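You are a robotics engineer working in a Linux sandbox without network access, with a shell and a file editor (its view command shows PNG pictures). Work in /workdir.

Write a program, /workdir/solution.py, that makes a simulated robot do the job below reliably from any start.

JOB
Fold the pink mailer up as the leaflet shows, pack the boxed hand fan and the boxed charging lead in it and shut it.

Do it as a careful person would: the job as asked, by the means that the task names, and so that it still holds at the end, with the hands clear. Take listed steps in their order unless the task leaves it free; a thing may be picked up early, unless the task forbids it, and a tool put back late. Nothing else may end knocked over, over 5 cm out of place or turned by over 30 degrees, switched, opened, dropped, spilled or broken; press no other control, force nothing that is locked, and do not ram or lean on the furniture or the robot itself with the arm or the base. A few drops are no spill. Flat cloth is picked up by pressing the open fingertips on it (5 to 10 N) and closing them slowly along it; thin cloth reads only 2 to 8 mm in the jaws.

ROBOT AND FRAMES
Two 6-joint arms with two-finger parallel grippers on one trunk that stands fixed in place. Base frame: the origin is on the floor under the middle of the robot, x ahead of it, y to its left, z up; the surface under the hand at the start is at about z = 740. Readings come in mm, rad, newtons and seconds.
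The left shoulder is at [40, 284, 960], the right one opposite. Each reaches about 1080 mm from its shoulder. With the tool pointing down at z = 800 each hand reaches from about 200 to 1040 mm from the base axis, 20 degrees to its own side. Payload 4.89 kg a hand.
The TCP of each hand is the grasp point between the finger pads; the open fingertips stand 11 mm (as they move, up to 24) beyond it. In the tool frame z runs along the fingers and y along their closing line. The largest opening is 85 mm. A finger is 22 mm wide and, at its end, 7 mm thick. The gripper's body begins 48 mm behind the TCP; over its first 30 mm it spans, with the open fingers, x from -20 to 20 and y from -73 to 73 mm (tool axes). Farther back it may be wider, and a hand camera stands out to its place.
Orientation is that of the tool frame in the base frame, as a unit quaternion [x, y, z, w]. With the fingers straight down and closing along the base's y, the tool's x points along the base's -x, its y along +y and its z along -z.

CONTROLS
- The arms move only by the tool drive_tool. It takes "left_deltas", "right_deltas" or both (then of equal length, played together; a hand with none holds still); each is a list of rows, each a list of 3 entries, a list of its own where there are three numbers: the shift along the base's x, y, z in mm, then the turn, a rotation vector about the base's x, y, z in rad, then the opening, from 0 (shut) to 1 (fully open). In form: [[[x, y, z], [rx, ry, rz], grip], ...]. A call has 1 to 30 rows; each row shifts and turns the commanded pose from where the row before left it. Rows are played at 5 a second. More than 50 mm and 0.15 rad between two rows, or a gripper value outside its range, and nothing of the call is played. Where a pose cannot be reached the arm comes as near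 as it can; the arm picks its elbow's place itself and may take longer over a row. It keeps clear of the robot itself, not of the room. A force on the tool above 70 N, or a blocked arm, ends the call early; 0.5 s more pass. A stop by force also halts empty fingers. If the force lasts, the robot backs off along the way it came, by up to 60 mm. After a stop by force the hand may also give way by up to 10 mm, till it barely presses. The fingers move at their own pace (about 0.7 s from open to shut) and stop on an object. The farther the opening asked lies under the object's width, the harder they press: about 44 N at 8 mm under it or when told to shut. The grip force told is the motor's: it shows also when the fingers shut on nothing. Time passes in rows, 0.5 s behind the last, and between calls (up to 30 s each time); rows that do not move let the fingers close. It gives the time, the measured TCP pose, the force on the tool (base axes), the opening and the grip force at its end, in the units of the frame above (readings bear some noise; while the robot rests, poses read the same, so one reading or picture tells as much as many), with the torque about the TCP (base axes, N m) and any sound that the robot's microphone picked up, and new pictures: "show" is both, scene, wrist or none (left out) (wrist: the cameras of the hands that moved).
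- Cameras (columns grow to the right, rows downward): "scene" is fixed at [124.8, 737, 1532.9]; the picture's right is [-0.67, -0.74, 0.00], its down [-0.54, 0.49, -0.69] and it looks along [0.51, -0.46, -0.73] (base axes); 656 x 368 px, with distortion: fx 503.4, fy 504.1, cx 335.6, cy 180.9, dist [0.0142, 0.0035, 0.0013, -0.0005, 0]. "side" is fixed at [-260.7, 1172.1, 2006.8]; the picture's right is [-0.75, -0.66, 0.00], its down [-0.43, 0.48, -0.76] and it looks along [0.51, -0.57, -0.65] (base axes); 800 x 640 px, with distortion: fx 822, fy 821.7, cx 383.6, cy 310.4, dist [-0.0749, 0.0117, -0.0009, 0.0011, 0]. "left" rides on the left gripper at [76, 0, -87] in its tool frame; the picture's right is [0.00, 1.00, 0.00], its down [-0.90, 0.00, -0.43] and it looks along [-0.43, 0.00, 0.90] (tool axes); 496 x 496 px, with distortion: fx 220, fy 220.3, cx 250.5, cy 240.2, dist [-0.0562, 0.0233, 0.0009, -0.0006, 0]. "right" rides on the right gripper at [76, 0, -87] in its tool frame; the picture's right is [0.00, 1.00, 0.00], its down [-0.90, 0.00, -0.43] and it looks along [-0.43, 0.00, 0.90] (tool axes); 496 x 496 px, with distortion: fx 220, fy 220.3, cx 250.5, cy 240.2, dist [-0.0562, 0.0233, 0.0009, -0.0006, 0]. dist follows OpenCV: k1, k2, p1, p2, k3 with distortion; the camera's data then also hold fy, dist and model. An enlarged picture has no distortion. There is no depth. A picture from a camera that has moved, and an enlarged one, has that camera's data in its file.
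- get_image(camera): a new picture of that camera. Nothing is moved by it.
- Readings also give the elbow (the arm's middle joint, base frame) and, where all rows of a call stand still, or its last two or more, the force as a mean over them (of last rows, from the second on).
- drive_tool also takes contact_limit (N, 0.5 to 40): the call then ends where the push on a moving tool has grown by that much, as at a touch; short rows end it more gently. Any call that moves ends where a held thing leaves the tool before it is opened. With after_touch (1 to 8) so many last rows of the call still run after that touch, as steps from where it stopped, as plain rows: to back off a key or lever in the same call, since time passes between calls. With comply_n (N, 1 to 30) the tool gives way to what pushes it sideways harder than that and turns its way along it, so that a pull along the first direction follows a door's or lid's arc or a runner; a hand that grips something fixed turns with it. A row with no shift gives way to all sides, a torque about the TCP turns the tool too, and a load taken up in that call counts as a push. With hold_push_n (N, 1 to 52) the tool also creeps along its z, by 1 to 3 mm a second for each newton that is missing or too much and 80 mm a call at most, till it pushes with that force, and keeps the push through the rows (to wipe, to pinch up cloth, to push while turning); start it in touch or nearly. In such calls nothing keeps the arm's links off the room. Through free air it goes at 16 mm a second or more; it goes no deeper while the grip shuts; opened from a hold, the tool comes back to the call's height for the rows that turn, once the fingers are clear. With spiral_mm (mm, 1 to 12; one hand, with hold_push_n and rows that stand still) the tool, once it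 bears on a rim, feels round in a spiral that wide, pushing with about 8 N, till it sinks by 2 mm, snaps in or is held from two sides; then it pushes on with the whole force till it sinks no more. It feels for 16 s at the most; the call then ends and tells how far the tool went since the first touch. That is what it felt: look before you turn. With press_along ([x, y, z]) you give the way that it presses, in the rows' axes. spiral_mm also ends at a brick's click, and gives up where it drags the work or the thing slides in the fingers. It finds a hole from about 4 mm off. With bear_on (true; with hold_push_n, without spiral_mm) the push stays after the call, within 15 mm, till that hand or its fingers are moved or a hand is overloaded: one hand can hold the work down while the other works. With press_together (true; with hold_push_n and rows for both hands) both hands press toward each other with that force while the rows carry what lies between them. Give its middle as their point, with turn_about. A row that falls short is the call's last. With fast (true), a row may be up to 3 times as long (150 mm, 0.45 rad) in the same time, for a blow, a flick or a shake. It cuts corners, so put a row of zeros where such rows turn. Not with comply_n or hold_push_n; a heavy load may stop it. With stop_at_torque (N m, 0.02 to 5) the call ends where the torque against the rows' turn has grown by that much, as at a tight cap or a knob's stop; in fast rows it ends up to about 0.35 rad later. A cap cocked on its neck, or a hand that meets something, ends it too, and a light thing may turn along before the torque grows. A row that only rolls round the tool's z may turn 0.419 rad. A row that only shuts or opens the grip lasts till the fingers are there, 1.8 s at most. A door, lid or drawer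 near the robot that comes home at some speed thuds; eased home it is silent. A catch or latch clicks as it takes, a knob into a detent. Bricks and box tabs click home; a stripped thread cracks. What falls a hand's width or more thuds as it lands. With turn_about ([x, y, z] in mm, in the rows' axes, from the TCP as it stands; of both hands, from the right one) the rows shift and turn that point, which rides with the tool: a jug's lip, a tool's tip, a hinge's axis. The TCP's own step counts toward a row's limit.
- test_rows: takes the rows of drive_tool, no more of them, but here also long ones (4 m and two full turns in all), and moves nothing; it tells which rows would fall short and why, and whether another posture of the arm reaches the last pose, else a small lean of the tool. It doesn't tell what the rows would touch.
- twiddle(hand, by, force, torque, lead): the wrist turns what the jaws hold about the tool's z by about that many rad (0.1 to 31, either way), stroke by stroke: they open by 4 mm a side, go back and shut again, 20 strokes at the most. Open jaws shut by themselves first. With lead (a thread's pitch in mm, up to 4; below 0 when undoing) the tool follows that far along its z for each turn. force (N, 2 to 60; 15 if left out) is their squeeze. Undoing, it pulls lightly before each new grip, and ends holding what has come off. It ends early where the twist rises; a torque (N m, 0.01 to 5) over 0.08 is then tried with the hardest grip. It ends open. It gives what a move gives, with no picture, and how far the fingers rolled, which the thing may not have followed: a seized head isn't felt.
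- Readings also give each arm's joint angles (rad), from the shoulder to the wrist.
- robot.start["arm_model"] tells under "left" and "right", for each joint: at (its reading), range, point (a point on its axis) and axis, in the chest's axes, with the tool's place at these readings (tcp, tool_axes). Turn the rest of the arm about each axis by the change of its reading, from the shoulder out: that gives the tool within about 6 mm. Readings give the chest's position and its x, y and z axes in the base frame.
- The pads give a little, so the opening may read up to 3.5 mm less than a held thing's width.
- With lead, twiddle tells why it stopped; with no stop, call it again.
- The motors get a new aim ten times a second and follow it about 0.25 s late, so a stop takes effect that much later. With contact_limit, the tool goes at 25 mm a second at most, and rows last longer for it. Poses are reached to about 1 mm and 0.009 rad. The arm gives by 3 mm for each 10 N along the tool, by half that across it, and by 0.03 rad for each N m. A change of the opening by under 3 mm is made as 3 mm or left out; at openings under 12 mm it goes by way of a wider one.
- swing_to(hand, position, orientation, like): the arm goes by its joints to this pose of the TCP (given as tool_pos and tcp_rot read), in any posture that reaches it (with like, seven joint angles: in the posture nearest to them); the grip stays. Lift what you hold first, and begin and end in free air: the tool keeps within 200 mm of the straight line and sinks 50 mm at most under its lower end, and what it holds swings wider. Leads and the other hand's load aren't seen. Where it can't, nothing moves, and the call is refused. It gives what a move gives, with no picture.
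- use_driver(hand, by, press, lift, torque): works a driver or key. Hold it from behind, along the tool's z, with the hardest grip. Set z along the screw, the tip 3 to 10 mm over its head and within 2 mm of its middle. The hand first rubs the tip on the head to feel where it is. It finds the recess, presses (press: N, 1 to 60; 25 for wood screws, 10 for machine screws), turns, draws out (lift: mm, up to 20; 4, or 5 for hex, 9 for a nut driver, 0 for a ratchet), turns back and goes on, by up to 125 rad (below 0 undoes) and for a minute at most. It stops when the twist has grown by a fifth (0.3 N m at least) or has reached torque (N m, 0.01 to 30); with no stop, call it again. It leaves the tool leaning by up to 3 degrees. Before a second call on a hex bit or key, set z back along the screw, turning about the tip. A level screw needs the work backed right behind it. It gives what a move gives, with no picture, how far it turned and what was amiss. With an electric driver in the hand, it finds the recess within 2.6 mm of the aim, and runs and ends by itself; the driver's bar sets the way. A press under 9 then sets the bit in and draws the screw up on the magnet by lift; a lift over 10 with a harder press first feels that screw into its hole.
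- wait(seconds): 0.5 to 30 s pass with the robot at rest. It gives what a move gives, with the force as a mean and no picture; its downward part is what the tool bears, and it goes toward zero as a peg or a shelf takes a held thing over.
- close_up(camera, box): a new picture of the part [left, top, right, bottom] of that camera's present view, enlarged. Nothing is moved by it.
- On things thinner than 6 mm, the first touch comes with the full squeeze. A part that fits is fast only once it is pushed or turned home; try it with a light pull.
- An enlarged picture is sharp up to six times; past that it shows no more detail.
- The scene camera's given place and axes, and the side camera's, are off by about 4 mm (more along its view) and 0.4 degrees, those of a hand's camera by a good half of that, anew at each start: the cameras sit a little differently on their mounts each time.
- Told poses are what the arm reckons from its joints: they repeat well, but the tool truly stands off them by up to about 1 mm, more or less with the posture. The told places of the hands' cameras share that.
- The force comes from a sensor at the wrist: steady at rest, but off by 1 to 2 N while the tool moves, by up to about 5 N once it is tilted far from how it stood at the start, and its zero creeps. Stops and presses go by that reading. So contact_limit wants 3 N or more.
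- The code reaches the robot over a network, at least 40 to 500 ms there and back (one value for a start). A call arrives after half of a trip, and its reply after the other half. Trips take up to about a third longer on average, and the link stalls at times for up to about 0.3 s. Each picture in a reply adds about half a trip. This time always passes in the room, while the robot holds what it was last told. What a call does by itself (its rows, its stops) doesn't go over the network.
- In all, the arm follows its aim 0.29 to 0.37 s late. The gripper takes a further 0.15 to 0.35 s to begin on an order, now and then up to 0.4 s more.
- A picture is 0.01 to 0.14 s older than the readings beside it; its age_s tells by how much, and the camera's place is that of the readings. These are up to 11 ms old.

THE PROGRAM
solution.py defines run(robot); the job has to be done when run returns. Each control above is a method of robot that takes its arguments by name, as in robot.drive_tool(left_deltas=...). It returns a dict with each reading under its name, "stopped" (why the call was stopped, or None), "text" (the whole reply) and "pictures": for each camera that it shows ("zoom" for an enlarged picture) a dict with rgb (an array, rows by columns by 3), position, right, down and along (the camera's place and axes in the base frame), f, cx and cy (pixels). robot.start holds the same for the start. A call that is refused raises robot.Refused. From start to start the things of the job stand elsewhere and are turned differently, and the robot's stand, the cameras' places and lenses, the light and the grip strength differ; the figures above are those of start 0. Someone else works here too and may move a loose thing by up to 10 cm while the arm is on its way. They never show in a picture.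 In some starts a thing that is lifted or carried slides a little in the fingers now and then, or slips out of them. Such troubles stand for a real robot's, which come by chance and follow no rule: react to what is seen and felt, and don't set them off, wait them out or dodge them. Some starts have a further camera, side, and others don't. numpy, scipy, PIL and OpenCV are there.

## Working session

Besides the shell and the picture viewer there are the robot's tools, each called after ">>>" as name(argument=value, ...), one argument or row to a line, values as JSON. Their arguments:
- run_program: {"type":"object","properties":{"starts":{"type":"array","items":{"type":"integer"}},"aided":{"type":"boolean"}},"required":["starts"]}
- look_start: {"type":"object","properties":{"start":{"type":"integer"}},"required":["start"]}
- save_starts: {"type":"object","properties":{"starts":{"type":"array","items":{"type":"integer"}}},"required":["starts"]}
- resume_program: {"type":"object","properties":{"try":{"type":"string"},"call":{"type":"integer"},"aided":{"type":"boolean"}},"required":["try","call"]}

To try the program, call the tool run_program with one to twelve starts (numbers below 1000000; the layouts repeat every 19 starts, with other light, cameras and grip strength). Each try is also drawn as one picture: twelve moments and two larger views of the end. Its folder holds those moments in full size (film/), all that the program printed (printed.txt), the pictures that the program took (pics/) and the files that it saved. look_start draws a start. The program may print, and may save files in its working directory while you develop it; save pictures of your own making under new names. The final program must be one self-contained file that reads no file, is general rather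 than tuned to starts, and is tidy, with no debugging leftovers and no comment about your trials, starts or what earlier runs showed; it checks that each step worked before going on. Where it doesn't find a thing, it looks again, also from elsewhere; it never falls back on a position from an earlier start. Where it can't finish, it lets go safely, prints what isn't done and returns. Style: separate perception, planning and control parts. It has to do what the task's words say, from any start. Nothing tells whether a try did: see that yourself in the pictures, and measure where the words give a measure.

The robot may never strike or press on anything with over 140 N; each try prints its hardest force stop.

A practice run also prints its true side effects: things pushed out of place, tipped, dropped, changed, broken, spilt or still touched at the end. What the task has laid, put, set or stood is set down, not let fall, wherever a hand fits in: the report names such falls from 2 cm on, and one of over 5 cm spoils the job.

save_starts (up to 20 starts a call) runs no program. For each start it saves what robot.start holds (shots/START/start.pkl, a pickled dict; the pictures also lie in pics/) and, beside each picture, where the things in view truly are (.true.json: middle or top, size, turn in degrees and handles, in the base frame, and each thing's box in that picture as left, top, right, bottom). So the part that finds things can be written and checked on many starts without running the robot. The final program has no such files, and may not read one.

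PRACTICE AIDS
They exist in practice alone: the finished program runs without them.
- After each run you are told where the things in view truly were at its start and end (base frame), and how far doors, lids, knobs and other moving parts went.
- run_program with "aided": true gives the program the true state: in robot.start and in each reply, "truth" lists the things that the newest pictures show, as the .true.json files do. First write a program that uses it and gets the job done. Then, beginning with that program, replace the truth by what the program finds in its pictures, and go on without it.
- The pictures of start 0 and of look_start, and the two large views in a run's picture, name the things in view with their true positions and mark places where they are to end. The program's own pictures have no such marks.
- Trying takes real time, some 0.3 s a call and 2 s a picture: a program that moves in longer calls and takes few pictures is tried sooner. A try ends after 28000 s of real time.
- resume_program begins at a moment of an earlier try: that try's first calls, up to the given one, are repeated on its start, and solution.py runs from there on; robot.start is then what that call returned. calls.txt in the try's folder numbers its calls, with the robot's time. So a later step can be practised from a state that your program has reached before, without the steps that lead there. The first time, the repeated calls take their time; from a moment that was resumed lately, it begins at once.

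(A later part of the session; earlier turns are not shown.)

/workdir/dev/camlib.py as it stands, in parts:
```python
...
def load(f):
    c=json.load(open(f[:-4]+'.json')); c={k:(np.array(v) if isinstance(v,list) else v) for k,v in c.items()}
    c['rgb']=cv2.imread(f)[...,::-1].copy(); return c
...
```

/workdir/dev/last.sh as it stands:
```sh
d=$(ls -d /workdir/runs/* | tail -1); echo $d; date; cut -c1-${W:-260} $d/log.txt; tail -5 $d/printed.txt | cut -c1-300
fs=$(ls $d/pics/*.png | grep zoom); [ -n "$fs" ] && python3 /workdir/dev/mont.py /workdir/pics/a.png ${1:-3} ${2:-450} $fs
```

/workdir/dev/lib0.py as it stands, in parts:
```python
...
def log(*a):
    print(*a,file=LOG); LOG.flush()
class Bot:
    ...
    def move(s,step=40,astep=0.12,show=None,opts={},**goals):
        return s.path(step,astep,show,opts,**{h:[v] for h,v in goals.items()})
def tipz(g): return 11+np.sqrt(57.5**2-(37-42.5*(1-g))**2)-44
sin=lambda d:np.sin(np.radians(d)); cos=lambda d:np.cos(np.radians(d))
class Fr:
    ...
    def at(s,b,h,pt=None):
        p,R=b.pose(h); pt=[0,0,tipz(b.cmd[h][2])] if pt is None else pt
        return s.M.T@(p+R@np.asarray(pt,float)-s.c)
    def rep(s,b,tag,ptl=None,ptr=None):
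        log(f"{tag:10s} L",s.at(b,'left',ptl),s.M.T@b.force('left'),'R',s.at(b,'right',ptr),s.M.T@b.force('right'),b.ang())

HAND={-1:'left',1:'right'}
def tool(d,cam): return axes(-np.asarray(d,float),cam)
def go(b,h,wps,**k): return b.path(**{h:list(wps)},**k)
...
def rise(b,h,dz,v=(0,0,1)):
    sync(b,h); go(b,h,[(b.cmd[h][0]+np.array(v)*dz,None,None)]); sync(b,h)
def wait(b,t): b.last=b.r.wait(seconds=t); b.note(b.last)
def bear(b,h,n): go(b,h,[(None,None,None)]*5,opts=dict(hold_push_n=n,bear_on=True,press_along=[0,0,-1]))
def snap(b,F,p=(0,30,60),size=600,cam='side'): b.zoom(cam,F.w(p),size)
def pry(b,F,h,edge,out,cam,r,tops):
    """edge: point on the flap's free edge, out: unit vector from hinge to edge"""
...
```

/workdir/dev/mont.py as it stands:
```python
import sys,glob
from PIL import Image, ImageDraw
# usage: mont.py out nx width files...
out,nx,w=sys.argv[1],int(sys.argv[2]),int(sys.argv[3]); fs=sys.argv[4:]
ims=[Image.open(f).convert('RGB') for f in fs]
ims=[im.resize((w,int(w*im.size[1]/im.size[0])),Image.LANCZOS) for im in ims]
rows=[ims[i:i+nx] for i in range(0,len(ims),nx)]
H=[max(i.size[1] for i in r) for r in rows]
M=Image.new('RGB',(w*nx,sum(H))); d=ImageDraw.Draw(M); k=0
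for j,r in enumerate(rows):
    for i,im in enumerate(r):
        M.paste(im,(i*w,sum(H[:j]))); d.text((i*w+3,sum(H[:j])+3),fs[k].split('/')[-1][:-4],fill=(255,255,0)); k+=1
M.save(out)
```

```bash
cd /workdir/dev; cat > s1.py <<'E'
def lean(s,t,cam=1): return tool([s*sin(t),0,cos(t)],[s*cam,0,0])
def hold(b,F,s,X,Y,t,n=35):
    h=HAND[s]; R=lean(s,t)
    go(b,h,[F([X,Y,110],R,1),F([X,Y,5+11*sin(t)],R,1)]); bear(b,h,n)
def front(b):
    F=Fr(b); X=-40; R=tool([0,-sin(3),cos(3)],[-1,0,0])
    b.move(left=F([X,-105,110],R,1),right=F([50,75,110],lean(1,25),1))
    hold(b,F,1,50,75,25); F=Fr(b); F.rep(b,'hold')
    R,A=pry(b,F,'left',[X,-140.5,0],[0,-1,0],[-1,0,0],74,(25,35))
    P=lambda a,r,dz=0:F([X,-66.5-r*cos(a)-1.5*sin(a),1.5+r*sin(a)-1.5*cos(a)-dz],R,1,A)
    go(b,'left',[F([X,-150,40],R,1,A),F([X,-148,3],R,1,A)]); F.rep(b,'down',A); F=Fr(b)
    go(b,'left',[P(a,72,12) for a in (12,12,22,33,45)]); F.rep(b,'45',A)
    go(b,'left',[P(60,73,14),P(75,74,17),P(90,55)]); F.rep(b,'90',A)
    go(b,'left',[P(a,55) for a in (105,120,130,137)]); F.rep(b,'137',A)
    for t in (10,20,30): wait(b,t); F.rep(b,f'w{t}',A)
    F=Fr(b)
    go(b,'left',[P(a,55) for a in (120,105,90,75)]); F.rep(b,'back',A)
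def grab_front(b,h,X):
    F=Fr(b); R=lean(np.sign(X),0)
    go(b,h,[F([X,-66.5,52],R,0.6)]); go(b,h,[F([X,-66.5,48],R,0)]+[(None,None,0)]*3); F.rep(b,'pinch'); return F,R
def relocate(b,goal,yaw):
    F,R=grab_front(b,'left',-40)
    rise(b,'right',120); go(b,'right',[F([250,75,150],lean(1,25),0)])
    G=Fr(b); G.c[:2]=goal; G.M=Rot.from_euler('z',yaw,degrees=True).as_matrix()
    go(b,'left',[F([-40,-66.5,52],R,0),G([-40,-66.5,52],R,0)],step=15,astep=0.06); G.rep(b,'moved')
    Rl=tool([0,sin(10),cos(10)],[-1,0,0])
    go(b,'left',[G([-40,-66.5+8,48+100],Rl,0)],step=20); G.rep(b,'lifted')
    Rw=lean(1,55,-1)
    go(b,'right',[G([200,205,100],Rw,0),G([180,205,12],Rw,0)]); G.rep(b,'near'); log(b.T['m right lid wing'])
    snap(b,G)
def run(robot):
    b=Bot(robot); front(b); relocate(b,[610,190],-90)
E
cat lib0.py s1.py > ../solution.py
```

```text
(no output)
```

>>> run_program(
  starts=[5],
  aided=true,
)

```text
start 5: the program ran to its end; ended at 111 s after 26 calls; force stops 0; side effects: mailer front is still touched; picture: runs/013_start5/film.png
truly, at the start (base frame, mm): pink mailer middle [672.0, 166.0, 741.0], turned -92.0 degrees; boxed hand fan middle [630.0, -183.0, 758.0], turned 29.0 degrees; pink mailer inside top [676.0, 166.0, 743.0], turned -92.0 degrees; boxed charging lead middle [839.0, -143.0, 749.0], turned -35.0 degrees; pink mailer left front ear middle [574.0, 305.0, 741.0], turned to -0.0 degrees (shut 90.0, open 0.0); pink mailer left outer wall middle [677.0, 312.0, 741.0], turned to -0.0 degrees (shut 90.0, open 0.0); pink mailer left wall top middle [678.0, 353.0, 741.0], turned to 0.0 degrees (shut 90.0, open 0.0); pink mailer left inner wall middle [680.0, 393.0, 741.0], turned to 0.0 degrees (shut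 90.0, open 0.0); electric cross screwdriver middle [663.0, -521.0, 899.0], turned 0.0 degrees; pink mailer right inner wall middle [664.0, -61.0, 741.0], turned to 0.0 degrees (shut 90.0, open 0.0); cross screwdriver middle [748.0, -521.0, 841.0], turned 0.0 degrees; pink mailer right wall top middle [665.0, -21.0, 741.0], turned to 0.0 degrees (shut 90.0, open 0.0); pink mailer front wall middle [568.0, 170.0, 741.0], turned to 0.0 degrees (shut 90.0, open 0.0); way bar (green end pushed in: it drives in; red: o middle [663.0, -526.0, 848.0], slid to 5.0 (shut -5.0, open 5.0); pink mailer left back ear middle [779.0, 298.0, 741.0], turned to 0.0 degrees (shut 90.0, open 0.0); pink mailer right outer wall middle [667.0, 20.0, 741.0], turned to -0.0 degrees (shut 90.0, open 0.0)
truly, at the end (base frame, mm): pink mailer middle [607.0, 190.0, 823.0], turned -90.0 degrees; boxed hand fan middle [630.0, -183.0, 758.0], turned 29.0 degrees; pink mailer inside top [612.0, 190.0, 823.0], turned -90.0 degrees; boxed charging lead middle [839.0, -143.0, 749.0], turned -35.0 degrees; pink mailer front wall middle [550.0, 190.0, 879.0], turned to 83.3 degrees (shut 90.0, open 0.0); pink mailer right lid wing middle [808.0, 64.0, 770.0], turned to 0.1 degrees (shut 90.0, open 0.0); pink mailer left front ear middle [549.0, 325.0, 878.0], turned to -1.3 degrees (shut 90.0, open 0.0); pink mailer right back ear middle [706.0, 55.0, 795.0], turned to 0.1 degrees (shut 90.0, open 0.0); pink mailer left outer wall middle [607.0, 336.0, 823.0], turned to -0.1 degrees (shut 90.0, open 0.0); pink mailer left wall top middle [607.0, 376.0, 823.0], turned to 0.0 degrees (shut 90.0, open 0.0); pink mailer right front ear middle [549.0, 54.0, 878.0], turned to -1.3 degrees (shut 90.0, open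 0.0); pink mailer back wall middle [707.0, 190.0, 794.0], turned to 2.0 degrees (shut 90.0, open 0.0); pink mailer lid middle [807.0, 190.0, 770.0], turned to 2.0 degrees (shut 90.0, open 0.0); pink mailer left back ear middle [706.0, 325.0, 795.0], turned to 0.0 degrees (shut 90.0, open 0.0); pink mailer right outer wall middle [607.0, 44.0, 823.0], turned to -0.1 degrees (shut 90.0, open 0.0); pink mailer left inner wall middle [607.0, 417.0, 823.0], turned to 0.0 degrees (shut 90.0, open 0.0)
truly, parts that move: pink mailer left front ear turns from 90 (shut) to 0 (open) degrees: -0 at the start, -1.5 to -0 on the way, -1.3 at the end; pink mailer left outer wall turns from 90 (shut) to 0 (open) degrees: -0 at the start, -0.1 to -0 on the way, -0.1 at the end; pink mailer left wall top turns from 90 (shut) to 0 (open) degrees: 0 at the start, 0 to 0 on the way, 0 at the end; pink mailer left inner wall turns from 90 (shut) to 0 (open) degrees: 0 at the start, 0 to 0 on the way, 0 at the end; pink mailer right inner wall turns from 90 (shut) to 0 (open) degrees: 0 at the start, 0 to 0 on the way, -0 at the end; pink mailer right wall top turns from 90 (shut) to 0 (open) degrees: 0 at the start, 0 to 0 on the way, -0 at the end; pink mailer front wall turns from 90 (shut) to 0 (open) degrees: 0 at the start, 0 to 135.1 on the way, 83.3 at the end; way bar (green end pushed in: it drives in; red: o slides from -5 (shut) to 5 (open) mm: 5 at the start, 5 to 5 on the way, 5 at the end
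```

```bash
cd /workdir; bash dev/last.sh 1 700
```

```text
/workdir/runs/013_start5
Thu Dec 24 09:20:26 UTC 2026
hold       L [ -40.6 -105.3  110.9] [ 0.1 -0.4  0. ] R [50.3 76.1  6.6] [ 4.2 -6.8 34.1] m[672.0, 166.0, 741.0] -92.0 t0 
   ! {'stopped': "stopped in row 11 (left hand): touch's line, as far along as the tool got"}
in         L [ -40.5 -140.7    0.2] [-2.5 -9.6  2.5] R [ 50.2 118.5   6.6] [ 3.7 -5.8 33.6] m[672.0, 166.0, 741.0] -92.0 t0 
pry25      L [ -40.6 -134.2   29.2] [-0.2 -7.3 -1.9] R [ 50.2 118.6   6.4] [ 4.1 -5.7 33.7] m[672.0, 166.0, 741.0] -92.0 t0 FW=23
in         L [ -40.1 -140.     0.3] [-1.2 -7.4  2.5] R [ 50.3 118.7   6.5] [ 1.4 -5.1 33.4] m[672.0, 166.0, 741.0] -92.0 t0 FW=5
pry35      L [ -40.2 -127.1   37.9] [-0.9 -6.3 -0.9] R [ 50.3 118.7   6.5] [ 1.5 -5.2 33.8] m[672.0, 166.0, 741.0] -92.0 t0 FW=35
down       L [ -40.2 -147.3    2.1] [-0.4 -0.8  0.1] R [50.2 76.3  6.5] [ 4.3 -6.7 33.9] m[672.0, 166.0, 741.0] -92.0 t0 FW=12
45         L [ -40.2 -119.7   38.4] [ 0.7 -5.7 -1.2] R [50.2 76.3  6.5] [ 4.  -6.3 33.9] m[672.0, 166.0, 741.0] -92.0 t0 FW=44
90         L [-39.8 -68.2  56.7] [ 0.9 -4.4  1.6] R [50.2 76.3  6.5] [ 3.7 -6.2 34.2] m[672.0, 166.0, 741.0] -92.0 t0 FW=89
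137        L [-40.1 -26.9  41.1] [ 1.8 -3.6  3.6] R [50.2 76.3  6.5] [ 3.7 -6.2 34. ] m[672.0, 166.0, 741.0] -92.0 t0 FW=135 LFE=-1 RFE=-1
w10        L [-40.2 -26.7  41. ] [ 1.6 -2.6  3.1] R [50.1 76.5  6.5] [ 3.5 -5.7 33.8] m[672.0, 166.0, 741.0] -92.0 t0 FW=135 LFE=-1 RFE=-1
w20        L [-40.3 -26.6  41. ] [ 1.4 -2.7  3. ] R [49.9 76.4  6.6] [ 3.2 -4.6 33.7] m[672.0, 166.0, 741.0] -92.0 t0 FW=135 LFE=-2 RFE=-2
w30        L [-40.4 -26.5  41. ] [ 1.  -2.3  3.2] R [49.8 76.6  6.6] [ 2.6 -3.5 33.4] m[672.0, 166.0, 741.0] -92.0 t0 FW=135 LFE=-2 RFE=-2
back       L [-40.1 -81.   54.1] [ 0.2 -0.4 -0.3] R [49.8 76.6  6.6] [ 2.9 -3.5 34. ] m[672.0, 167.0, 741.0] -92.0 t0 FW=80 LFE=-1 RFE=-1
pinch      L [-39.8 -65.6  47.4] [ 0.1 -1.8  0.2] R [50.8 76.8  6.5] [ 1.4 -5.4 34. ] m[673.0, 167.0, 741.0] -92.0 t0 FW=90 LFE=-1 RFE=-1
moved      L [-40.  -65.7  51. ] [ 0.1  0.3 -0.6] R [275.1 128.5 149.3] [ 0.3 -0.4  0.3] m[610.0, 190.0, 743.0] -90.0 t1 BW=1 FW=89 LFE=-1 RFE=-1
lifted     L [-39.7 -57.8 147.6] [0.7 1.6 0.1] R [275.2 128.5 149.4] [ 0.1 -0.5  0. ] m[608.0, 190.0, 823.0] -90.0 t16 BW=2 FW=84 LFE=-1 RFE=-1
near       L [-39.8 -58.1 147.5] [1.  0.7 0.5] R [180.1 206.3  12.7] [ 0.9 -0.1 -0.2] m[607.0, 190.0, 823.0] -90.0 t17 BW=2 FW=83 LFE=-1 L=2 RFE=-1
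{'name': 'pink mailer right lid wing', 'centre': [807.0, 64.0, 770.0], 'handles': [[820.0, 35.0, 767.0]], 'moves': 'turns', 'axis': [-0.98, 0.0, 0.22], 'pivot': [805.0, 93.0, 771.0], 'now': 0.1, 'shut_open': [90.0, 0.0]}
```

```bash
cd /workdir/dev; tail -3 ../runs/013_start5/calls.txt | cut -c1-150; sed -i '/^def run/,$d' s1.py; cat > s2.py <<'E'
def back(b,G):
    Rw=lean(1,50,-1); R=lean(-1,0)
    go(b,'right',[G([150,205,11],Rw,0),G([125,215,11],Rw,0),G([85,255,11],Rw,0)],step=15); G.rep(b,'under')
    go(b,'left',[G([-40,-66.5,49],R,0)],step=20); go(b,'left',[(None,None,0.5)]*4); G.rep(b,'down')
    go(b,'left',[G([-40,-66.5,110],R,0.5)])
    hold(b,G,-1,-195,0,20); F=Fr(b); F.rep(b,'hold')
    P=lambda e,r=188,X=80,R=Rw:F([X,66.5+r*cos(e)+9*sin(e),1.5+r*sin(e)-9*cos(e)],R,0)
    for es in ((10,20,30),(40,50,60),(70,80,90),(100,110,120),(126,132)):
        go(b,'right',[P(e) for e in es]); F.rep(b,f'e{es[-1]}')
    snap(b,F)
    for t in (3,4,8): wait(b,t); F.rep(b,f'w{t}')
    go(b,'right',[P(e) for e in (120,110,100,90,80,70)]); F.rep(b,'free')
    go(b,'right',[P(70,215,170)]); snap(b,F)
E
cat > r.py <<'E'
def run(robot):
    b=Bot(robot); G=Fr(b); G.c[:2]=610,190; G.M=Rot.from_euler('z',-90,degrees=True).as_matrix()
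    back(b,G)
E
cat lib0.py s1.py s2.py r.py > ../solution.py
```

```text
24 104.0 s drive_tool
25 110.7 s drive_tool
26 110.9 s close_up
```

>>> resume_program(
  try="013_start5",
  call=25,
  aided=true,
)

```text
start 5: the program ran to its end; ended at 153 s after 19 calls; force stops 0; side effects: mailer left back ear is still touched; mailer left side is still touched; mailer left inner is still touched; picture: runs/014_start5/film.png
truly, at the start (base frame, mm): pink mailer middle [672.0, 166.0, 741.0], turned -92.0 degrees; boxed hand fan middle [630.0, -183.0, 758.0], turned 29.0 degrees; pink mailer inside top [676.0, 166.0, 743.0], turned -92.0 degrees; boxed charging lead middle [839.0, -143.0, 749.0], turned -35.0 degrees; pink mailer left front ear middle [574.0, 305.0, 741.0], turned to -0.0 degrees (shut 90.0, open 0.0); pink mailer left outer wall middle [677.0, 312.0, 741.0], turned to -0.0 degrees (shut 90.0, open 0.0); pink mailer left wall top middle [678.0, 353.0, 741.0], turned to 0.0 degrees (shut 90.0, open 0.0); pink mailer left inner wall middle [680.0, 393.0, 741.0], turned to 0.0 degrees (shut 90.0, open 0.0); electric cross screwdriver middle [663.0, -521.0, 899.0], turned 0.0 degrees; pink mailer right inner wall middle [664.0, -61.0, 741.0], turned to 0.0 degrees (shut 90.0, open 0.0); cross screwdriver middle [748.0, -521.0, 841.0], turned 0.0 degrees; pink mailer right wall top middle [665.0, -21.0, 741.0], turned to 0.0 degrees (shut 90.0, open 0.0); pink mailer front wall middle [568.0, 170.0, 741.0], turned to 0.0 degrees (shut 90.0, open 0.0); way bar (green end pushed in: it drives in; red: o middle [663.0, -526.0, 848.0], slid to 5.0 (shut -5.0, open 5.0); pink mailer left back ear middle [779.0, 298.0, 741.0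], turned to 0.0 degrees (shut 90.0, open 0.0); pink mailer right outer wall middle [667.0, 20.0, 741.0], turned to -0.0 degrees (shut 90.0, open 0.0)
truly, at the end (base frame, mm): pink mailer middle [630.0, 212.0, 742.0], turned -75.0 degrees; boxed hand fan middle [630.0, -183.0, 758.0], turned 29.0 degrees; pink mailer inside top [634.0, 213.0, 743.0], turned -75.0 degrees; boxed charging lead middle [839.0, -143.0, 749.0], turned -35.0 degrees; pink mailer left wall top middle [581.0, 392.0, 741.0], turned to -0.6 degrees (shut 90.0, open 0.0); pink mailer left outer wall middle [592.0, 353.0, 742.0], turned to -0.1 degrees (shut 90.0, open 0.0); pink mailer left inner wall middle [571.0, 431.0, 741.0], turned to 0.7 degrees (shut 90.0, open 0.0); pink mailer left back ear middle [694.0, 369.0, 743.0], turned to -0.2 degrees (shut 90.0, open 0.0); pink mailer left front ear middle [524.0, 323.0, 777.0], turned to -1.2 degrees (shut 90.0, open 0.0); pink mailer left lid wing middle [797.0, 387.0, 751.0], turned to 3.3 degrees (shut 90.0, open 0.0); pink mailer back wall middle [731.0, 239.0, 743.0], turned to 2.2 degrees (shut 90.0, open 0.0); pink mailer front wall middle [560.0, 192.0, 778.0], turned to 79.6 degrees (shut 90.0, open 0.0); pink mailer right back ear middle [765.0, 108.0, 743.0], turned to 0.7 degrees (shut 90.0, open 0.0); pink mailer right lid wing middle [861.0, 147.0, 760.0], turned to 21.5 degrees (shut 90.0, open 0.0); pink mailer right wall top middle [679.0, 31.0, 742.0], turned to -0.1 degrees (shut 90.0, open 0.0); pink mailer right inner wall middle [690.0, -7.0, 742.0], turned to -0.0 degrees (shut 90.0, open 0.0)
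truly, parts that move: pink mailer left front ear turns from 90 (shut) to 0 (open) degrees: -0 at the start, -1.5 to -0 on the way, -1.2 at the end; pink mailer left outer wall turns from 90 (shut) to 0 (open) degrees: -0 at the start, -0.1 to 1.9 on the way, -0.1 at the end; pink mailer left wall top turns from 90 (shut) to 0 (open) degrees: 0 at the start, -0.9 to 1.2 on the way, -0.6 at the end; pink mailer left inner wall turns from 90 (shut) to 0 (open) degrees: 0 at the start, 0 to 1.4 on the way, 0.7 at the end; pink mailer right inner wall turns from 90 (shut) to 0 (open) degrees: 0 at the start, 0 to 0 on the way, -0 at the end; pink mailer right wall top turns from 90 (shut) to 0 (open) degrees: 0 at the start, -0.1 to 0 on the way, -0.1 at the end; pink mailer front wall turns from 90 (shut) to 0 (open) degrees: 0 at the start, 0 to 135.1 on the way, 79.6 at the end; way bar (green end pushed in: it drives in; red: o slides from -5 (shut) to 5 (open) mm: 5 at the start, 5 to 5 on the way, 5 at the end
```

```bash
cd /workdir; bash dev/last.sh 2 600
```

```text
/workdir/runs/014_start5
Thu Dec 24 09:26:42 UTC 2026
under      L [-41.1 -57.7 147.3] [-0.8  1.6  1.1] R [ 86.2 254.2  10.7] [ 1.7 -0.1 -0.9] m[615.0, 203.0, 827.0] -80.0 t12 BW=2 FW=88 LFE=-1 L=2 RFE=-1 RLW=5
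down       L [-40.2 -66.4  51.2] [-0.1 -0.1 -0.1] R [ 85.5 254.7  10.4] [ 1.1  0.2 -0.3] m[617.0, 205.0, 749.0] -79.0 t4 BW=2 FW=80 LFE=-1 LOW=2 L=1 RFE=-1 RLW=4
hold       L [-177.    27.1    4.3] [ 3.4 -8.9 34.9] R [147.4 224.2  11.2] [ 0.7  0.1 -0.1] m[616.0, 206.0, 753.0] -79.0 t4 BW=3 FW=80 LBE=1 LFE=-1 LIW=1 LLW=1 LOW=2 LWT=1 L=1 RLW=4
   ! {'right hand out of reach, approached as far as the arm can': 'row 2 (row 2: joint 3 at its end (1 is at the shoulder); short by 18.0 mm and 0.052 rad)'}
e30        L [-179.1   27.6    3.9] [-5.5 -6.8 33.7] R [ 99.5 245.5  23.3] [7.1 0.5 0.6] m[630.0, 212.0, 743.0] -75.0 t1 BW=3 FW=80 LFE=-1 LIW=1 LLW=2 LOW=1 LWT=-1 L=5 RLW=45
e60        L [-178.9   27.8    3.7] [-4.5 -7.8 34.1] R [ 76.2 168.5 157.8] [ 0.6  0.1 -0.1] m[630.0, 212.0, 742.0] -75.0 t0 BW=2 FW=80 LFE=-1 LIW=1 LLW=4 L=2 RBE=1 RLW=22
e90        L [-178.9   27.8    3.7] [-4.5 -7.5 33.8] R [ 76.1  75.3 187. ] [ 0.7  0.5 -0.1] m[630.0, 212.0, 742.0] -75.0 t0 BW=2 FW=80 LFE=-1 LIW=1 LLW=4 RBE=1 RFE=-1
e120       L [-178.9   27.9    3.6] [-1.7 -8.1 36.4] R [ 76.7 -20.  166.4] [0.6 0.4 0.3] m[630.0, 212.0, 742.0] -75.0 t0 BW=2 FW=80 LFE=-1 LIW=1 LLW=4 RFE=-1
e132       L [-178.9   27.9    3.6] [-1.6 -8.6 36.3] R [ 76.5 -52.9 144.7] [0.7 0.4 0.4] m[630.0, 212.0, 742.0] -75.0 t0 BW=2 FW=80 LFE=-1 LIW=1 LLW=4 RFE=-1
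w3         L [-178.9   27.9    3.6] [-1.7 -8.7 36.5] R [ 76.5 -52.8 144.8] [0.7 0.7 0.5] m[630.0, 212.0, 742.0] -75.0 t0 BW=2 FW=80 LFE=-1 LIW=1 LLW=4 RFE=-1
w4         L [-178.9   27.9    3.6] [-1.8 -8.6 36.3] R [ 76.5 -52.7 144.8] [0.8 0.4 0.5] m[630.0, 212.0, 742.0] -75.0 t0 BW=2 FW=80 LFE=-1 LIW=1 LLW=4 RFE=-1
w8         L [-178.9   27.9    3.6] [-1.6 -8.4 36.4] R [ 76.5 -52.8 144.8] [0.6 0.4 0.5] m[630.0, 212.0, 742.0] -75.0 t0 BW=2 FW=80 LFE=-1 LIW=1 LLW=3 RFE=-1
free       L [-178.9   28.     3.6] [-4.  -8.3 34.3] R [ 76.4 139.6 173.1] [ 0.3 -0.3  0. ] m[630.0, 212.0, 742.0] -75.0 t0 BW=2 FW=80 LFE=-1 LIW=1 LLW=3 L=2 RBE=1 RLW=22
```

```bash
cd /workdir; python3 - <<'E'
import pickle,numpy as np
np.set_printoptions(precision=3,suppress=True)
s=pickle.load(open('shots/5/start.pkl','rb'))
print([k for k in s])
for h in ('left','right'):
    m=s['arm_model'][h]
    print(h,m)
print(s['chest position'],s['chest axes'])
for i in range(19):
    s=pickle.load(open(f'shots/{i}/start.pkl','rb')); print(i,s['chest position'],s['chest axes'][0],end=' | ')
E
```

```text
['stopped', 'text', 'time', 'left_tool_pos', 'left_tcp_rot', 'left_wrist_force', 'left_moment', 'left_finger_gap', 'left_gripper_force', 'left_joint angles', 'left_elbow', 'right_tool_pos', 'right_tcp_rot', 'right_wrist_force', 'right_moment', 'right_finger_gap', 'right_gripper_force', 'right_joint angles', 'right_elbow', 'chest position', 'chest axes', 'pictures', 'arm_model']
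left {'at': [-0.09146, 0.11362, 0.0, 1.71531, 1.83033, 1.57184, -0.09215], 'range': [[-2.96706, 2.96706], [-1.65806, 1.95477], [0.0, 0.0], [0.03491, 2.86234], [-1.15192, 4.76475], [-2.96706, 2.96706], [-3.05433, 3.05433]], 'point': [[60.0, 420.0, 0.0], [72.6, 282.6, 0.0], [72.6, 282.6, 0.0], [108.6, 417.4, 422.3], [486.0, 452.0, 322.2], [497.6, 325.5, 322.2], [597.3, 334.8, 222.3]], 'axis': [[0.0, 0.0, -1.0], [-0.0913, 0.9958, 0.0], [0.0, 0.0, 0.0], [-0.0913, 0.9958, 0.0], [0.0913, -0.9958, 0.0], [0.9958, 0.0913, 0.0014], [-0.0013, -0.0011, 1.0]], 'slides': [False, False, False, False, False, False, False], 'tcp': [597.5, 334.9, 80.3], 'tool_axes': [[-1.0, 0.0008, -0.0013], [0.0008, 1.0, 0.0011], [0.0013, 0.0011, -1.0]]}
right {'at': [0.09547, 0.40596, 0.0, 1.41476, 1.8216, 1.57062, 0.09599], 'range': [[-2.96706, 2.96706], [-1.65806, 1.95477], [0.0, 0.0], [0.03491, 2.86234], [-1.15192, 4.76475], [-2.96706, 2.96706], [-3.05433, 3.05433]], 'point': [[60.0, -420.0, 0.0], [46.9, -282.6, 0.0], [46.9, -282.6, 0.0], [226.4, -397.0, 390.5], [604.5, -360.9, 293.5], [592.4, -234.4, 293.5], [692.0, -224.9, 193.6]], 'axis': [[0.0, 0.0, 1.0], [-0.0953, 0.9955, 0.0], [0.0, 0.0, 0.0], [-0.0953, 0.9955, 0.0], [0.0953, -0.9955, 0.0], [-0.9955, -0.0953, -0.0009], [0.0009, 0.0002, -1.0]], 'slides': [False, False, False, False, False, False, False], 'tcp': [692.2, -224.9, 51.5], 'tool_axes': [[-1.0, 0.0005, -0.0009], [0.0005, 1.0, 0.0002], [0.0009, 0.0002, -1.0]]}
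[0.0, 0.0, 960.0] [[1.0, 0.0, 0.0], [0.0, 1.0, 0.0], [0.0, 0.0, 1.0]]
0 [0.1, -0.2, 959.9] [1.0, 0.0004, 0.0] | 1 [0.0, -0.0, 960.1] [1.0, 0.0004, 0.0] | 2 [0.0, -0.0, 960.1] [1.0, 0.0, 0.0] | 3 [-0.0, -0.1, 960.0] [1.0, 0.0, 0.0] | 4 [-0.1, 0.1, 960.1] [1.0, 0.0, 0.0] | 5 [0.0, 0.0, 960.0] [1.0, 0.0, 0.0] | 6 [0.1, -0.2, 960.0] [1.0, 0.0, 0.0] | 7 [-0.1, -0.1, 959.9] [1.0, 0.0, 0.0] | 8 [-0.1, -0.2, 960.1] [1.0, 0.0, 0.0] | 9 [-0.0, 0.1, 960.1] [1.0, 0.0, 0.0] | 10 [-0.1, -0.0, 960.1] [1.0, 0.0, 0.0] | 11 [0.1, -0.0, 960.1] [1.0, 0.0, 0.0] | 12 [0.2, 0.2, 960.0] [1.0, 0.0, 0.0] | 13 [-0.0, -0.1, 960.0] [1.0, 0.0, 0.0] | 14 [-0.2, 0.0, 960.0] [1.0, 0.0004, 0.0] | 15 [-0.1, -0.1, 960.0] [1.0, 0.0, 0.0] | 16 [0.2, 0.1, 959.8] [1.0, 0.0004, 0.0] | 17 [0.0, -0.1, 960.0] [1.0, 0.0, 0.0] | 18 [0.1, 0.0, 960.0] [1.0, 0.0, 0.0] | 
```

```bash
cd /workdir/dev; cat > ik.py <<'E'
import numpy as np
def ik(h,p,R):
    """returns dict(q=[q1,q2,q4,q5,q6,q7], margin mm, pts) for the start branch"""
    s=1 if h=='left' else -1; B=np.array([60,420*s,960.]); z=R[:,2]; W3=np.asarray(p)-242*z; d=W3-B
    r=np.hypot(d[0],d[1]); psi=np.arctan2(d[1],d[0])+s*np.arcsin(min(1,134/r))
    e=np.array([np.cos(psi),np.sin(psi),0]); n=np.array([-e[1],e[0],0]); up=np.array([0,0,1.])
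    a5=np.cross(z,n); sing=np.linalg.norm(a5); a5/=sing; W2=W3-100*a5
    rho,hh=(W2-B)@e,(W2-B)[2]; L=np.hypot(rho,hh); margin=816-L; L=min(L,816.5)
    q4=np.arccos(np.clip((L*L-425**2-392**2)/(2*425*392),-1,1)); q2=np.arctan2(rho,hh)-np.arctan2(392*np.sin(q4),425+392*np.cos(q4))
    q5=q2+q4+np.arctan2(a5[2],a5@e); q6=np.arccos(np.clip(-s*z@n,-1,1))
    x0=-a5; q7=np.arctan2(np.cross(x0,R[:,0])@(-z),x0@R[:,0])
    E=B+425*(np.sin(q2)*e+np.cos(q2)*up)
    return dict(q=np.array([-s*psi,q2,q4,q5,q6,q7]),margin=margin,sing=sing,pts=[B,E,W2+s*127*n,W2,W3])
if __name__=='__main__':
    import pickle; from scipy.spatial.transform import Rotation as Rot
    np.set_printoptions(precision=3,suppress=True)
    st=pickle.load(open('../shots/5/start.pkl','rb'))
    for h in ('left','right'):
        o=ik(h,st[h+'_tool_pos'],Rot.from_quat(st[h+'_tcp_rot']).as_matrix()); print(o['q'],st[h+'_joint angles'],o['pts'][1],st[h+'_elbow'])
E
python3 ik.py
python3 - <<'E'
s=open('/workdir/dev/s1.py').read()
s=s[:s.index("    Rl=tool([0,sin(10)")]
s=s.replace("for t in (10,20,30)","for t in (3,4,8)")
open('/workdir/dev/s1.py','w').write(s)
E
cat > s2.py <<'E'
def letgo(b,h):
    go(b,h,[(b.cmd[h][0]-[0,0,4],None,None)]+[(None,None,0.5)]*4); rise(b,h,70)
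def back(b):
    F=Fr(b); X=-40
    b.move(left=F([X,300,100],tool([0,0,1],[-1,0,0]),1),right=F([195,0,110],lean(1,20),1))
    hold(b,F,1,195,0,20); F=Fr(b); F.rep(b,'hold')
    R=tool([0,sin(3),cos(3)],[-1,0,0]); A=[0,42.5*np.sign(R[1,1]),11]; h='left'
    Q=lambda o,z:F([X,340+o,z],R,1,A)
    go(b,h,[Q(7,40),Q(7,10),Q(7,4)])
    go(b,h,[Q(7,-4)],step=0.5,opts=dict(contact_limit=3)); z=F.at(b,h,A)[2]-0.7
    go(b,h,[Q(-3,z)],step=2); F.rep(b,'in',A)
    P=lambda e,r=267,dz=0:F([X,66.5+r*cos(e),1.5+r*sin(e)-dz],R,1,A)
    go(b,h,[P(2,270,1.5),P(5,268.5,1.5),P(9,267,1.5),P(13,266,1.5),P(17,265.5,1.5)]); F.rep(b,'pry',A)
    go(b,h,[Q(8,70),Q(8,10),Q(7,2)]); F.rep(b,'free',A)
    go(b,h,[Q(-2,1)],step=3); F.rep(b,'in',A)
    for es in (((4,269,7),(9,268,7),(15,267,7),(22,267,7)),((30,267,7),(38,268,8),(46,269,10)),((55,270,13),(65,271,16),(75,271,20)),((85,271,20),(95,271,20),(105,250,0),(115,240,0))):
        go(b,h,[P(*e) for e in es]); F.rep(b,f'el{es[-1][0]}',A)
    snap(b,F)
E
cat > r.py <<'E'
def run(robot):
    b=Bot(robot); letgo(b,'left'); back(b)
E
cat lib0.py s1.py s2.py r.py > ../solution.py
```

```text
[-0.091  0.113  1.716  1.831  1.573 -0.091] [-0.091, 0.113, 0.0, 1.716, 1.831, 1.573, -0.093] [ 107.847  424.363 1382.276] [109.0, 417.1, 1382.0]
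[ 0.095  0.405  1.415  1.823  1.571 -0.095] [0.096, 0.407, 0.0, 1.415, 1.822, 1.571, 0.096] [ 226.851 -404.024 1350.551] [226.0, -397.1, 1349.9]
```

>>> resume_program(
  try="013_start5",
  call=23,
  aided=true,
)

```text
start 5: the program ran to its end; ended at 134 s after 17 calls; force stops 0; side effects: mailer right inner is still touched; picture: runs/015_start5/film.png
truly, at the start (base frame, mm): pink mailer middle [672.0, 166.0, 741.0], turned -92.0 degrees; boxed hand fan middle [630.0, -183.0, 758.0], turned 29.0 degrees; pink mailer inside top [676.0, 166.0, 743.0], turned -92.0 degrees; boxed charging lead middle [839.0, -143.0, 749.0], turned -35.0 degrees; pink mailer left front ear middle [574.0, 305.0, 741.0], turned to -0.0 degrees (shut 90.0, open 0.0); pink mailer left outer wall middle [677.0, 312.0, 741.0], turned to -0.0 degrees (shut 90.0, open 0.0); pink mailer left wall top middle [678.0, 353.0, 741.0], turned to 0.0 degrees (shut 90.0, open 0.0); pink mailer left inner wall middle [680.0, 393.0, 741.0], turned to 0.0 degrees (shut 90.0, open 0.0); electric cross screwdriver middle [663.0, -521.0, 899.0], turned 0.0 degrees; pink mailer right inner wall middle [664.0, -61.0, 741.0], turned to 0.0 degrees (shut 90.0, open 0.0); cross screwdriver middle [748.0, -521.0, 841.0], turned 0.0 degrees; pink mailer right wall top middle [665.0, -21.0, 741.0], turned to 0.0 degrees (shut 90.0, open 0.0); pink mailer front wall middle [568.0, 170.0, 741.0], turned to 0.0 degrees (shut 90.0, open 0.0); way bar (green end pushed in: it drives in; red: o middle [663.0, -526.0, 848.0], slid to 5.0 (shut -5.0, open 5.0); pink mailer left back ear middle [779.0, 298.0, 741.0], turned to 0.0 degrees (shut 90.0, open 0.0); pink mailer right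 outer wall middle [667.0, 20.0, 741.0], turned to -0.0 degrees (shut 90.0, open 0.0)
truly, at the end (base frame, mm): pink mailer middle [608.0, 190.0, 743.0], turned -89.0 degrees; boxed hand fan middle [630.0, -183.0, 758.0], turned 29.0 degrees; pink mailer inside top [612.0, 190.0, 744.0], turned -89.0 degrees; boxed charging lead middle [839.0, -143.0, 749.0], turned -35.0 degrees; pink mailer right wall top middle [610.0, 3.0, 741.0], turned to -0.3 degrees (shut 90.0, open 0.0); pink mailer right inner wall middle [611.0, -37.0, 741.0], turned to 1.4 degrees (shut 90.0, open 0.0); pink mailer right outer wall middle [610.0, 44.0, 742.0], turned to -1.0 degrees (shut 90.0, open 0.0); pink mailer right front ear middle [536.0, 54.0, 778.0], turned to -1.3 degrees (shut 90.0, open 0.0); pink mailer right back ear middle [713.0, 56.0, 742.0], turned to 0.0 degrees (shut 90.0, open 0.0); pink mailer front wall middle [535.0, 189.0, 780.0], turned to 80.1 degrees (shut 90.0, open 0.0); pink mailer left front ear middle [534.0, 324.0, 778.0], turned to -1.3 degrees (shut 90.0, open 0.0); pink mailer right lid wing middle [817.0, 67.0, 745.0], turned to 0.6 degrees (shut 90.0, open 0.0); pink mailer back wall middle [713.0, 191.0, 742.0], turned to -1.0 degrees (shut 90.0, open 0.0); pink mailer left outer wall middle [607.0, 336.0, 743.0], turned to -0.4 degrees (shut 90.0, open 0.0); pink mailer left wall top middle [606.0, 377.0, 742.0], turned to -0.1 degrees (shut 90.0, open 0.0); pink mailer lid middle [815.0, 192.0, 745.0], turned to 3.8 degrees (shut 90.0, open 0.0)
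truly, parts that move: pink mailer left front ear turns from 90 (shut) to 0 (open) degrees: -0 at the start, -1.5 to -0 on the way, -1.3 at the end; pink mailer left outer wall turns from 90 (shut) to 0 (open) degrees: -0 at the start, -0.4 to -0 on the way, -0.4 at the end; pink mailer left wall top turns from 90 (shut) to 0 (open) degrees: 0 at the start, -0.1 to 0 on the way, -0.1 at the end; pink mailer left inner wall turns from 90 (shut) to 0 (open) degrees: 0 at the start, 0 to 0 on the way, 0 at the end; pink mailer right inner wall turns from 90 (shut) to 0 (open) degrees: 0 at the start, 0 to 1.5 on the way, 1.4 at the end; pink mailer right wall top turns from 90 (shut) to 0 (open) degrees: 0 at the start, -1.1 to 0 on the way, -0.3 at the end; pink mailer front wall turns from 90 (shut) to 0 (open) degrees: 0 at the start, 0 to 135.1 on the way, 80.1 at the end; way bar (green end pushed in: it drives in; red: o slides from -5 (shut) to 5 (open) mm: 5 at the start, 5 to 5 on the way, 5 at the end
```

```bash
cd /workdir; bash dev/last.sh 2 600
```

```text
/workdir/runs/015_start5
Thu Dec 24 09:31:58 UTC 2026
hold       L [-40.3 299.5 101.3] [ 0.4 -0.5  0.1] R [194.7   0.6   5.4] [ 3.1 -8.6 33.3] m[610.0, 190.0, 742.0] -90.0 t0 FW=80 RFE=-1 RIW=1 RWT=-1
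   ! {'stopped': "stopped in row 15 (left hand): touch's line, as far along as the tool got"}
in         L [-40.6 339.6   0.5] [-0.7  8.3  0.8] R [194.6   0.8   5.4] [ 2.8 -6.2 33.6] m[610.0, 190.0, 742.0] -90.0 t0 FW=80 RFE=-1 RIW=1 RWT=-1
pry        L [-42.6 323.6  80.3] [-4.   9.2  1.9] R [194.4   0.8   5.4] [ 2.7 -5.9 32.8] m[609.0, 190.0, 742.0] -90.0 t0 BW=6 FW=80 L=13 RFE=-1 RIW=1 RWT=-1 TF=8
free       L [-39.9 347.5   1.8] [ 0.6 -0.   0.6] R [194.4   0.8   5.3] [ 3.5 -6.2 35.4] m[609.0, 190.0, 742.0] -90.0 t0 FW=80 RFE=-1 RIW=1 RWT=-1
in         L [-39.7 338.7   1.1] [0.  2.2 0.4] R [194.4   0.8   5.3] [ 3.1 -6.  35.3] m[609.0, 190.0, 742.0] -90.0 t0 FW=80 RFE=-1 RIW=1 RWT=-1
el22       L [-41.2 316.8  97. ] [-0.7  7.5  2.1] R [194.2   0.8   5.3] [ 2.7 -5.4 34.7] m[608.0, 190.0, 742.0] -89.0 t0 BW=9 FW=80 L=14 RFE=-1 RIW=1 RWT=-1 TF=8
el46       L [-40.  254.6 184.3] [0.6 0.3 0.2] R [194.2   0.8   5.3] [ 0.2 -5.5 35.7] m[608.0, 190.0, 743.0] -89.0 t0 BW=-1 FW=80 L=4 RFE=-1 RIW=2 RLW=1 ROW=-1
el75       L [-39.9 138.2 241.8] [0.1 0.3 0. ] R [194.2   0.9   5.3] [ 1.2 -4.6 34.9] m[608.0, 190.0, 743.0] -89.0 t0 BW=-1 FW=80 L=4 RFE=-1 RIW=2 RLW=1 ROW=-1
el115      L [-39.7 -33.7 218. ] [ 0.8  0.3 -0.1] R [194.2   0.9   5.3] [ 0.6 -4.7 34.8] m[608.0, 190.0, 743.0] -89.0 t0 BW=-1 FW=80 LFE=-1 L=4 RFE=-1 RIW=1 RLW=1 ROW=-1
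```

```bash
cd /workdir/dev; python3 - <<'E'
s=open('s2.py').read()
s=s.replace("[P(2,270,1.5),P(5,268.5,1.5),P(9,267,1.5),P(13,266,1.5),P(17,265.5,1.5)]","[P(2,270,1.5),P(5,268.5,1.5),P(9,266,1.5),P(13,263,1.5),P(17,260,1.5),P(18,257,1.5)]")
s=s.replace("195","215")
s=s.replace("    snap(b,F)\n","""    for es in (((120,180,0),(125,110,0),(128,60,0)),((137,58,0),)):
        go(b,h,[P(*e) for e in es]); F.rep(b,f'el{es[-1][0]}',A)
    snap(b,F)
    for t in (3,4,8): wait(b,t); F.rep(b,f'w{t}',A)
    go(b,h,[P(*e) for e in ((128,60,0),(120,120,0),(110,200,0),(100,250,0),(90,255,0),(80,260,0),(72,262,0))]); F.rep(b,'free',A); rise(b,h,50)
    snap(b,F)
""")
open('s2.py','w').write(s)
E
cat lib0.py s1.py s2.py r.py > ../solution.py
```

```text
(no output)
```

>>> resume_program(
  try="013_start5",
  call=23,
  aided=true,
)

```text
start 5: the program ran to its end; ended at 157 s after 25 calls; force stops 0; side effects: mailer right inner is still touched; picture: runs/016_start5/film.png
truly, at the start (base frame, mm): pink mailer middle [672.0, 166.0, 741.0], turned -92.0 degrees; boxed hand fan middle [630.0, -183.0, 758.0], turned 29.0 degrees; pink mailer inside top [676.0, 166.0, 743.0], turned -92.0 degrees; boxed charging lead middle [839.0, -143.0, 749.0], turned -35.0 degrees; pink mailer left front ear middle [574.0, 305.0, 741.0], turned to -0.0 degrees (shut 90.0, open 0.0); pink mailer left outer wall middle [677.0, 312.0, 741.0], turned to -0.0 degrees (shut 90.0, open 0.0); pink mailer left wall top middle [678.0, 353.0, 741.0], turned to 0.0 degrees (shut 90.0, open 0.0); pink mailer left inner wall middle [680.0, 393.0, 741.0], turned to 0.0 degrees (shut 90.0, open 0.0); electric cross screwdriver middle [663.0, -521.0, 899.0], turned 0.0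 degrees; pink mailer right inner wall middle [664.0, -61.0, 741.0], turned to 0.0 degrees (shut 90.0, open 0.0); cross screwdriver middle [748.0, -521.0, 841.0], turned 0.0 degrees; pink mailer right wall top middle [665.0, -21.0, 741.0], turned to 0.0 degrees (shut 90.0, open 0.0); pink mailer front wall middle [568.0, 170.0, 741.0], turned to 0.0 degrees (shut 90.0, open 0.0); way bar (green end pushed in: it drives in; red: o middle [663.0, -526.0, 848.0], slid to 5.0 (shut -5.0, open 5.0); pink mailer left back ear middle [779.0, 298.0, 741.0], turned to 0.0 degrees (shut 90.0, open 0.0); pink mailer right outer wall middle [667.0, 20.0, 741.0], turned to -0.0 degrees (shut 90.0, open 0.0)
truly, at the end (base frame, mm): pink mailer middle [609.0, 190.0, 742.0], turned -90.0 degrees; boxed hand fan middle [630.0, -183.0, 758.0], turned 29.0 degrees; pink mailer inside top [613.0, 190.0, 743.0], turned -90.0 degrees; boxed charging lead middle [839.0, -143.0, 749.0], turned -35.0 degrees; pink mailer right inner wall middle [611.0, -37.0, 741.0], turned to 0.8 degrees (shut 90.0, open 0.0); pink mailer right wall top middle [610.0, 3.0, 741.0], turned to -0.7 degrees (shut 90.0, open 0.0); pink mailer tuck flap middle [603.0, 190.0, 907.0], turned to -25.4 degrees (shut 90.0, open 0.0); pink mailer right outer wall middle [610.0, 44.0, 742.0], turned to -0.0 degrees (shut 90.0, open 0.0); pink mailer right front ear middle [536.0, 54.0, 777.0], turned to -1.3 degrees (shut 90.0, open 0.0); pink mailer right back ear middle [699.0, 55.0, 770.0], turned to 0.1 degrees (shut 90.0, open 0.0); pink mailer right lid wing middle [671.0, 65.0, 839.0], turned to -0.5 degrees (shut 90.0, open 0.0); pink mailer lid middle [671.0, 190.0, 838.0], turned to 92.7 degrees (shut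 90.0, open 0.0); pink mailer left lid wing middle [669.0, 316.0, 839.0], turned to -0.5 degrees (shut 90.0, open 0.0); pink mailer front wall middle [536.0, 189.0, 778.0], turned to 80.0 degrees (shut 90.0, open 0.0); pink mailer left front ear middle [534.0, 324.0, 777.0], turned to -1.3 degrees (shut 90.0, open 0.0); pink mailer back wall middle [699.0, 191.0, 771.0], turned to 50.7 degrees (shut 90.0, open 0.0)
truly, parts that move: pink mailer left front ear turns from 90 (shut) to 0 (open) degrees: -0 at the start, -1.3 to -0 on the way, -1.3 at the end; pink mailer left outer wall turns from 90 (shut) to 0 (open) degrees: -0 at the start, -0.1 to 0.2 on the way, 0.2 at the end; pink mailer left wall top turns from 90 (shut) to 0 (open) degrees: 0 at the start, 0 to 0 on the way, 0 at the end; pink mailer left inner wall turns from 90 (shut) to 0 (open) degrees: 0 at the start, 0 to 0 on the way, 0 at the end; pink mailer right inner wall turns from 90 (shut) to 0 (open) degrees: 0 at the start, 0 to 1 on the way, 0.8 at the end; pink mailer right wall top turns from 90 (shut) to 0 (open) degrees: 0 at the start, -0.8 to 0 on the way, -0.7 at the end; pink mailer front wall turns from 90 (shut) to 0 (open) degrees: 0 at the start, 0 to 88.6 on the way, 80 at the end; way bar (green end pushed in: it drives in; red: o slides from -5 (shut) to 5 (open) mm: 5 at the start, 5 to 5 on the way, 5 at the end
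```

```bash
cd /workdir; bash dev/last.sh 2 600
```

```text
/workdir/runs/016_start5
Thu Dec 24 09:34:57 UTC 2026
hold       L [-40.  299.8 101.4] [ 0.2 -0.5  0.1] R [214.7   0.4   5.7] [ 2.8 -8.5 34.8] m[610.0, 190.0, 742.0] -90.0 t0 FW=80 RFE=-1
   ! {'stopped': "stopped in row 12 (left hand): touch's line, as far along as the tool got"}
in         L [-40.3 339.7   0.7] [1.2 6.9 1.5] R [214.6   0.7   5.7] [ 2.5 -8.3 34.9] m[610.0, 190.0, 742.0] -90.0 t0 FW=80 RFE=-1
pry        L [-42.7 315.4  84. ] [-3.  11.6  3.9] R [214.5   0.5   5.6] [ 2.5 -8.3 35.3] m[608.0, 190.0, 741.0] -89.0 t0 FW=80 L=18 RFE=-1 RIW=1 RWT=-1 TF=21
free       L [-39.8 347.4   2. ] [ 0.3 -0.4  0.2] R [214.5   0.6   5.6] [ 1.7 -7.2 34.3] m[608.0, 190.0, 742.0] -89.0 t0 BW=-1 FW=80 L=2 RFE=-1 RIW=1 ROW=-1 TF=6
in         L [-40.7 338.2   0.8] [0.7 0.4 0.3] R [214.5   0.7   5.6] [ 1.8 -7.2 34.8] m[608.0, 190.0, 742.0] -89.0 t0 BW=-1 FW=80 L=2 RFE=-1 RIW=1 ROW=-1 TF=6
el22       L [-40.1 314.6  95.2] [0.7 3.4 0.6] R [214.5   0.7   5.6] [ 1.9 -6.6 33.9] m[608.0, 190.0, 742.0] -89.0 t0 BW=9 FW=80 L=14 RFE=-1 RIW=1 RWT=-1 TF=12
el46       L [-40.1 253.8 184.9] [1.5 1.9 0.7] R [214.5   0.7   5.6] [ 2.5 -6.4 34.1] m[608.0, 190.0, 742.0] -89.0 t0 BW=28 FW=80 L=19 RFE=-1 RIW=1 RWT=-1 TF=13
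el75       L [-40.4 137.  242.6] [0.9 1.8 1.1] R [214.5   0.8   5.6] [ 2.5 -6.2 33.9] m[608.0, 190.0, 742.0] -89.0 t0 BW=50 FW=80 L=28 RFE=-1 RIW=1 RWT=-1 TF=13
el115      L [-40.1 -34.6 219.3] [-0.1  0.1  1.8] R [214.5   0.8   5.6] [ 1.5 -6.8 34.6] m[608.0, 190.0, 742.0] -89.0 t0 BW=95 FW=80 LFE=-1 L=26 RFE=-1 RIW=1 RWT=-1 TF=11
el128      L [-40.1  27.9  56.4] [ -1.9 -10.7  17.7] R [214.4   0.8   5.5] [ 0.9 -4.4 32.2] m[608.0, 190.0, 741.0] -89.0 t0 BW=34 FW=80 LFE=-1 LLW=-3 L=138 RFE=-1 RIW=1 RLW=-3 RWT=-1 TF=-29
el137      L [-39.9  23.5  45.5] [-0.9 -7.8 12.1] R [214.3   0.7   5.5] [-0.3 -3.7 33.4] m[608.0, 190.0, 741.0] -89.0 t0 BW=44 FW=80 LFE=-1 LLW=-10 L=140 RFE=-1 RIW=1 RLW=-10 RWT=-1 TF=-46
w3         L [-40.   23.6  44. ] [-0.4 -5.5  9.3] R [214.3   0.8   5.5] [-0.5 -3.9 33.8] m[608.0, 190.0, 741.0] -89.0 t0 BW=44 FW=80 LFE=-1 LLW=-13 L=141 RFE=-1 RIW=1 RLW=-13 RWT=-1 TF=-47
w4         L [-40.   23.6  44. ] [-0.6 -5.5  9. ] R [214.4   0.9   5.5] [-0.4 -3.7 33.7] m[609.0, 190.0, 741.0] -90.0 t0 BW=44 FW=80 LFE=-1 LLW=-14 L=141 RFE=-1 RIW=1 RLW=-14 RWT=-1 TF=-47
w8         L [-39.9  23.6  43.9] [-0.4 -5.1  8.8] R [214.4   1.    5.5] [-0.5 -3.7 33.5] m[609.0, 190.0, 741.0] -90.0 t0 BW=44 FW=80 LFE=-1 LLW=-14 L=141 RFE=-1 RIW=1 RLW=-14 RWT=-1 TF=-47
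   ! {'stopped': 'stopped in row 5 (left hand): the held thing left the tool; the commanded pose is now the measured one'}
free       L [-40.1   3.9 134.1] [ 0.5 -0.  -0.1] R [214.4   1.1   5.5] [ 0.4 -4.9 34.9] m[609.0, 190.0, 742.0] -90.0 t0 BW=51 FW=80 LFE=-1 L=96 RFE=-1 RIW=1 RWT=-1 TF=-25
```

```bash
cd /workdir/dev; python3 - <<'E'
s=open('s2.py').read()
i=s.index("    for es in (((120,180,0)")
s=s[:i]+'''def back2(b):
    F=Fr(b); X=-40; h='left'
    def P(e,r,t,g):
        R=tool([0,sin(t),cos(t)],[-1,0,0])
        return F([X,66.5+r*cos(e)+1.5*sin(e),1.5+r*sin(e)-1.5*cos(e)],R,g,[0,42.5*g*np.sign(R[1,1]),tipz(g)])
    for es in (((125,245,20,1),(135,245,40,1)),((135,245,40,.75),(135,245,40,.5),(135,245,40,.25),(135,245,40,0),(135,245,40,0)),((131,160,40,0),(127,90,40,0),(127,58,40,0)),((135,58,40,0),(140,58,40,0)),((144,58,38,0),)):
        go(b,h,[P(*e) for e in es]); F.rep(b,f'el{es[-1][0]}')
    snap(b,F)
    for t in (3,4,8): wait(b,t); F.rep(b,f'w{t}')
    go(b,h,[P(e,58,40,0) for e in (130,115,100,85,70)]); F.rep(b,'free'); rise(b,h,150,F.M@[-1,0.2,0.5])
    snap(b,F)
'''
open('s2.py','w').write(s)
s=open('lib0.py').read()
# continue after the 'held thing left' stop
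open('lib0.py','w').write(s)
E
cat > r.py <<'E'
def run(robot):
    b=Bot(robot); back2(b)
E
cat lib0.py s1.py s2.py r.py > ../solution.py; sed -n '36,42p' ../runs/016_start5/calls.txt
```

```text
36 126.9 s drive_tool
37 129.0 s drive_tool
38 131.6 s drive_tool
39 133.6 s drive_tool
40 134.7 s drive_tool
41 134.9 s get_image
42 135.3 s close_up
```

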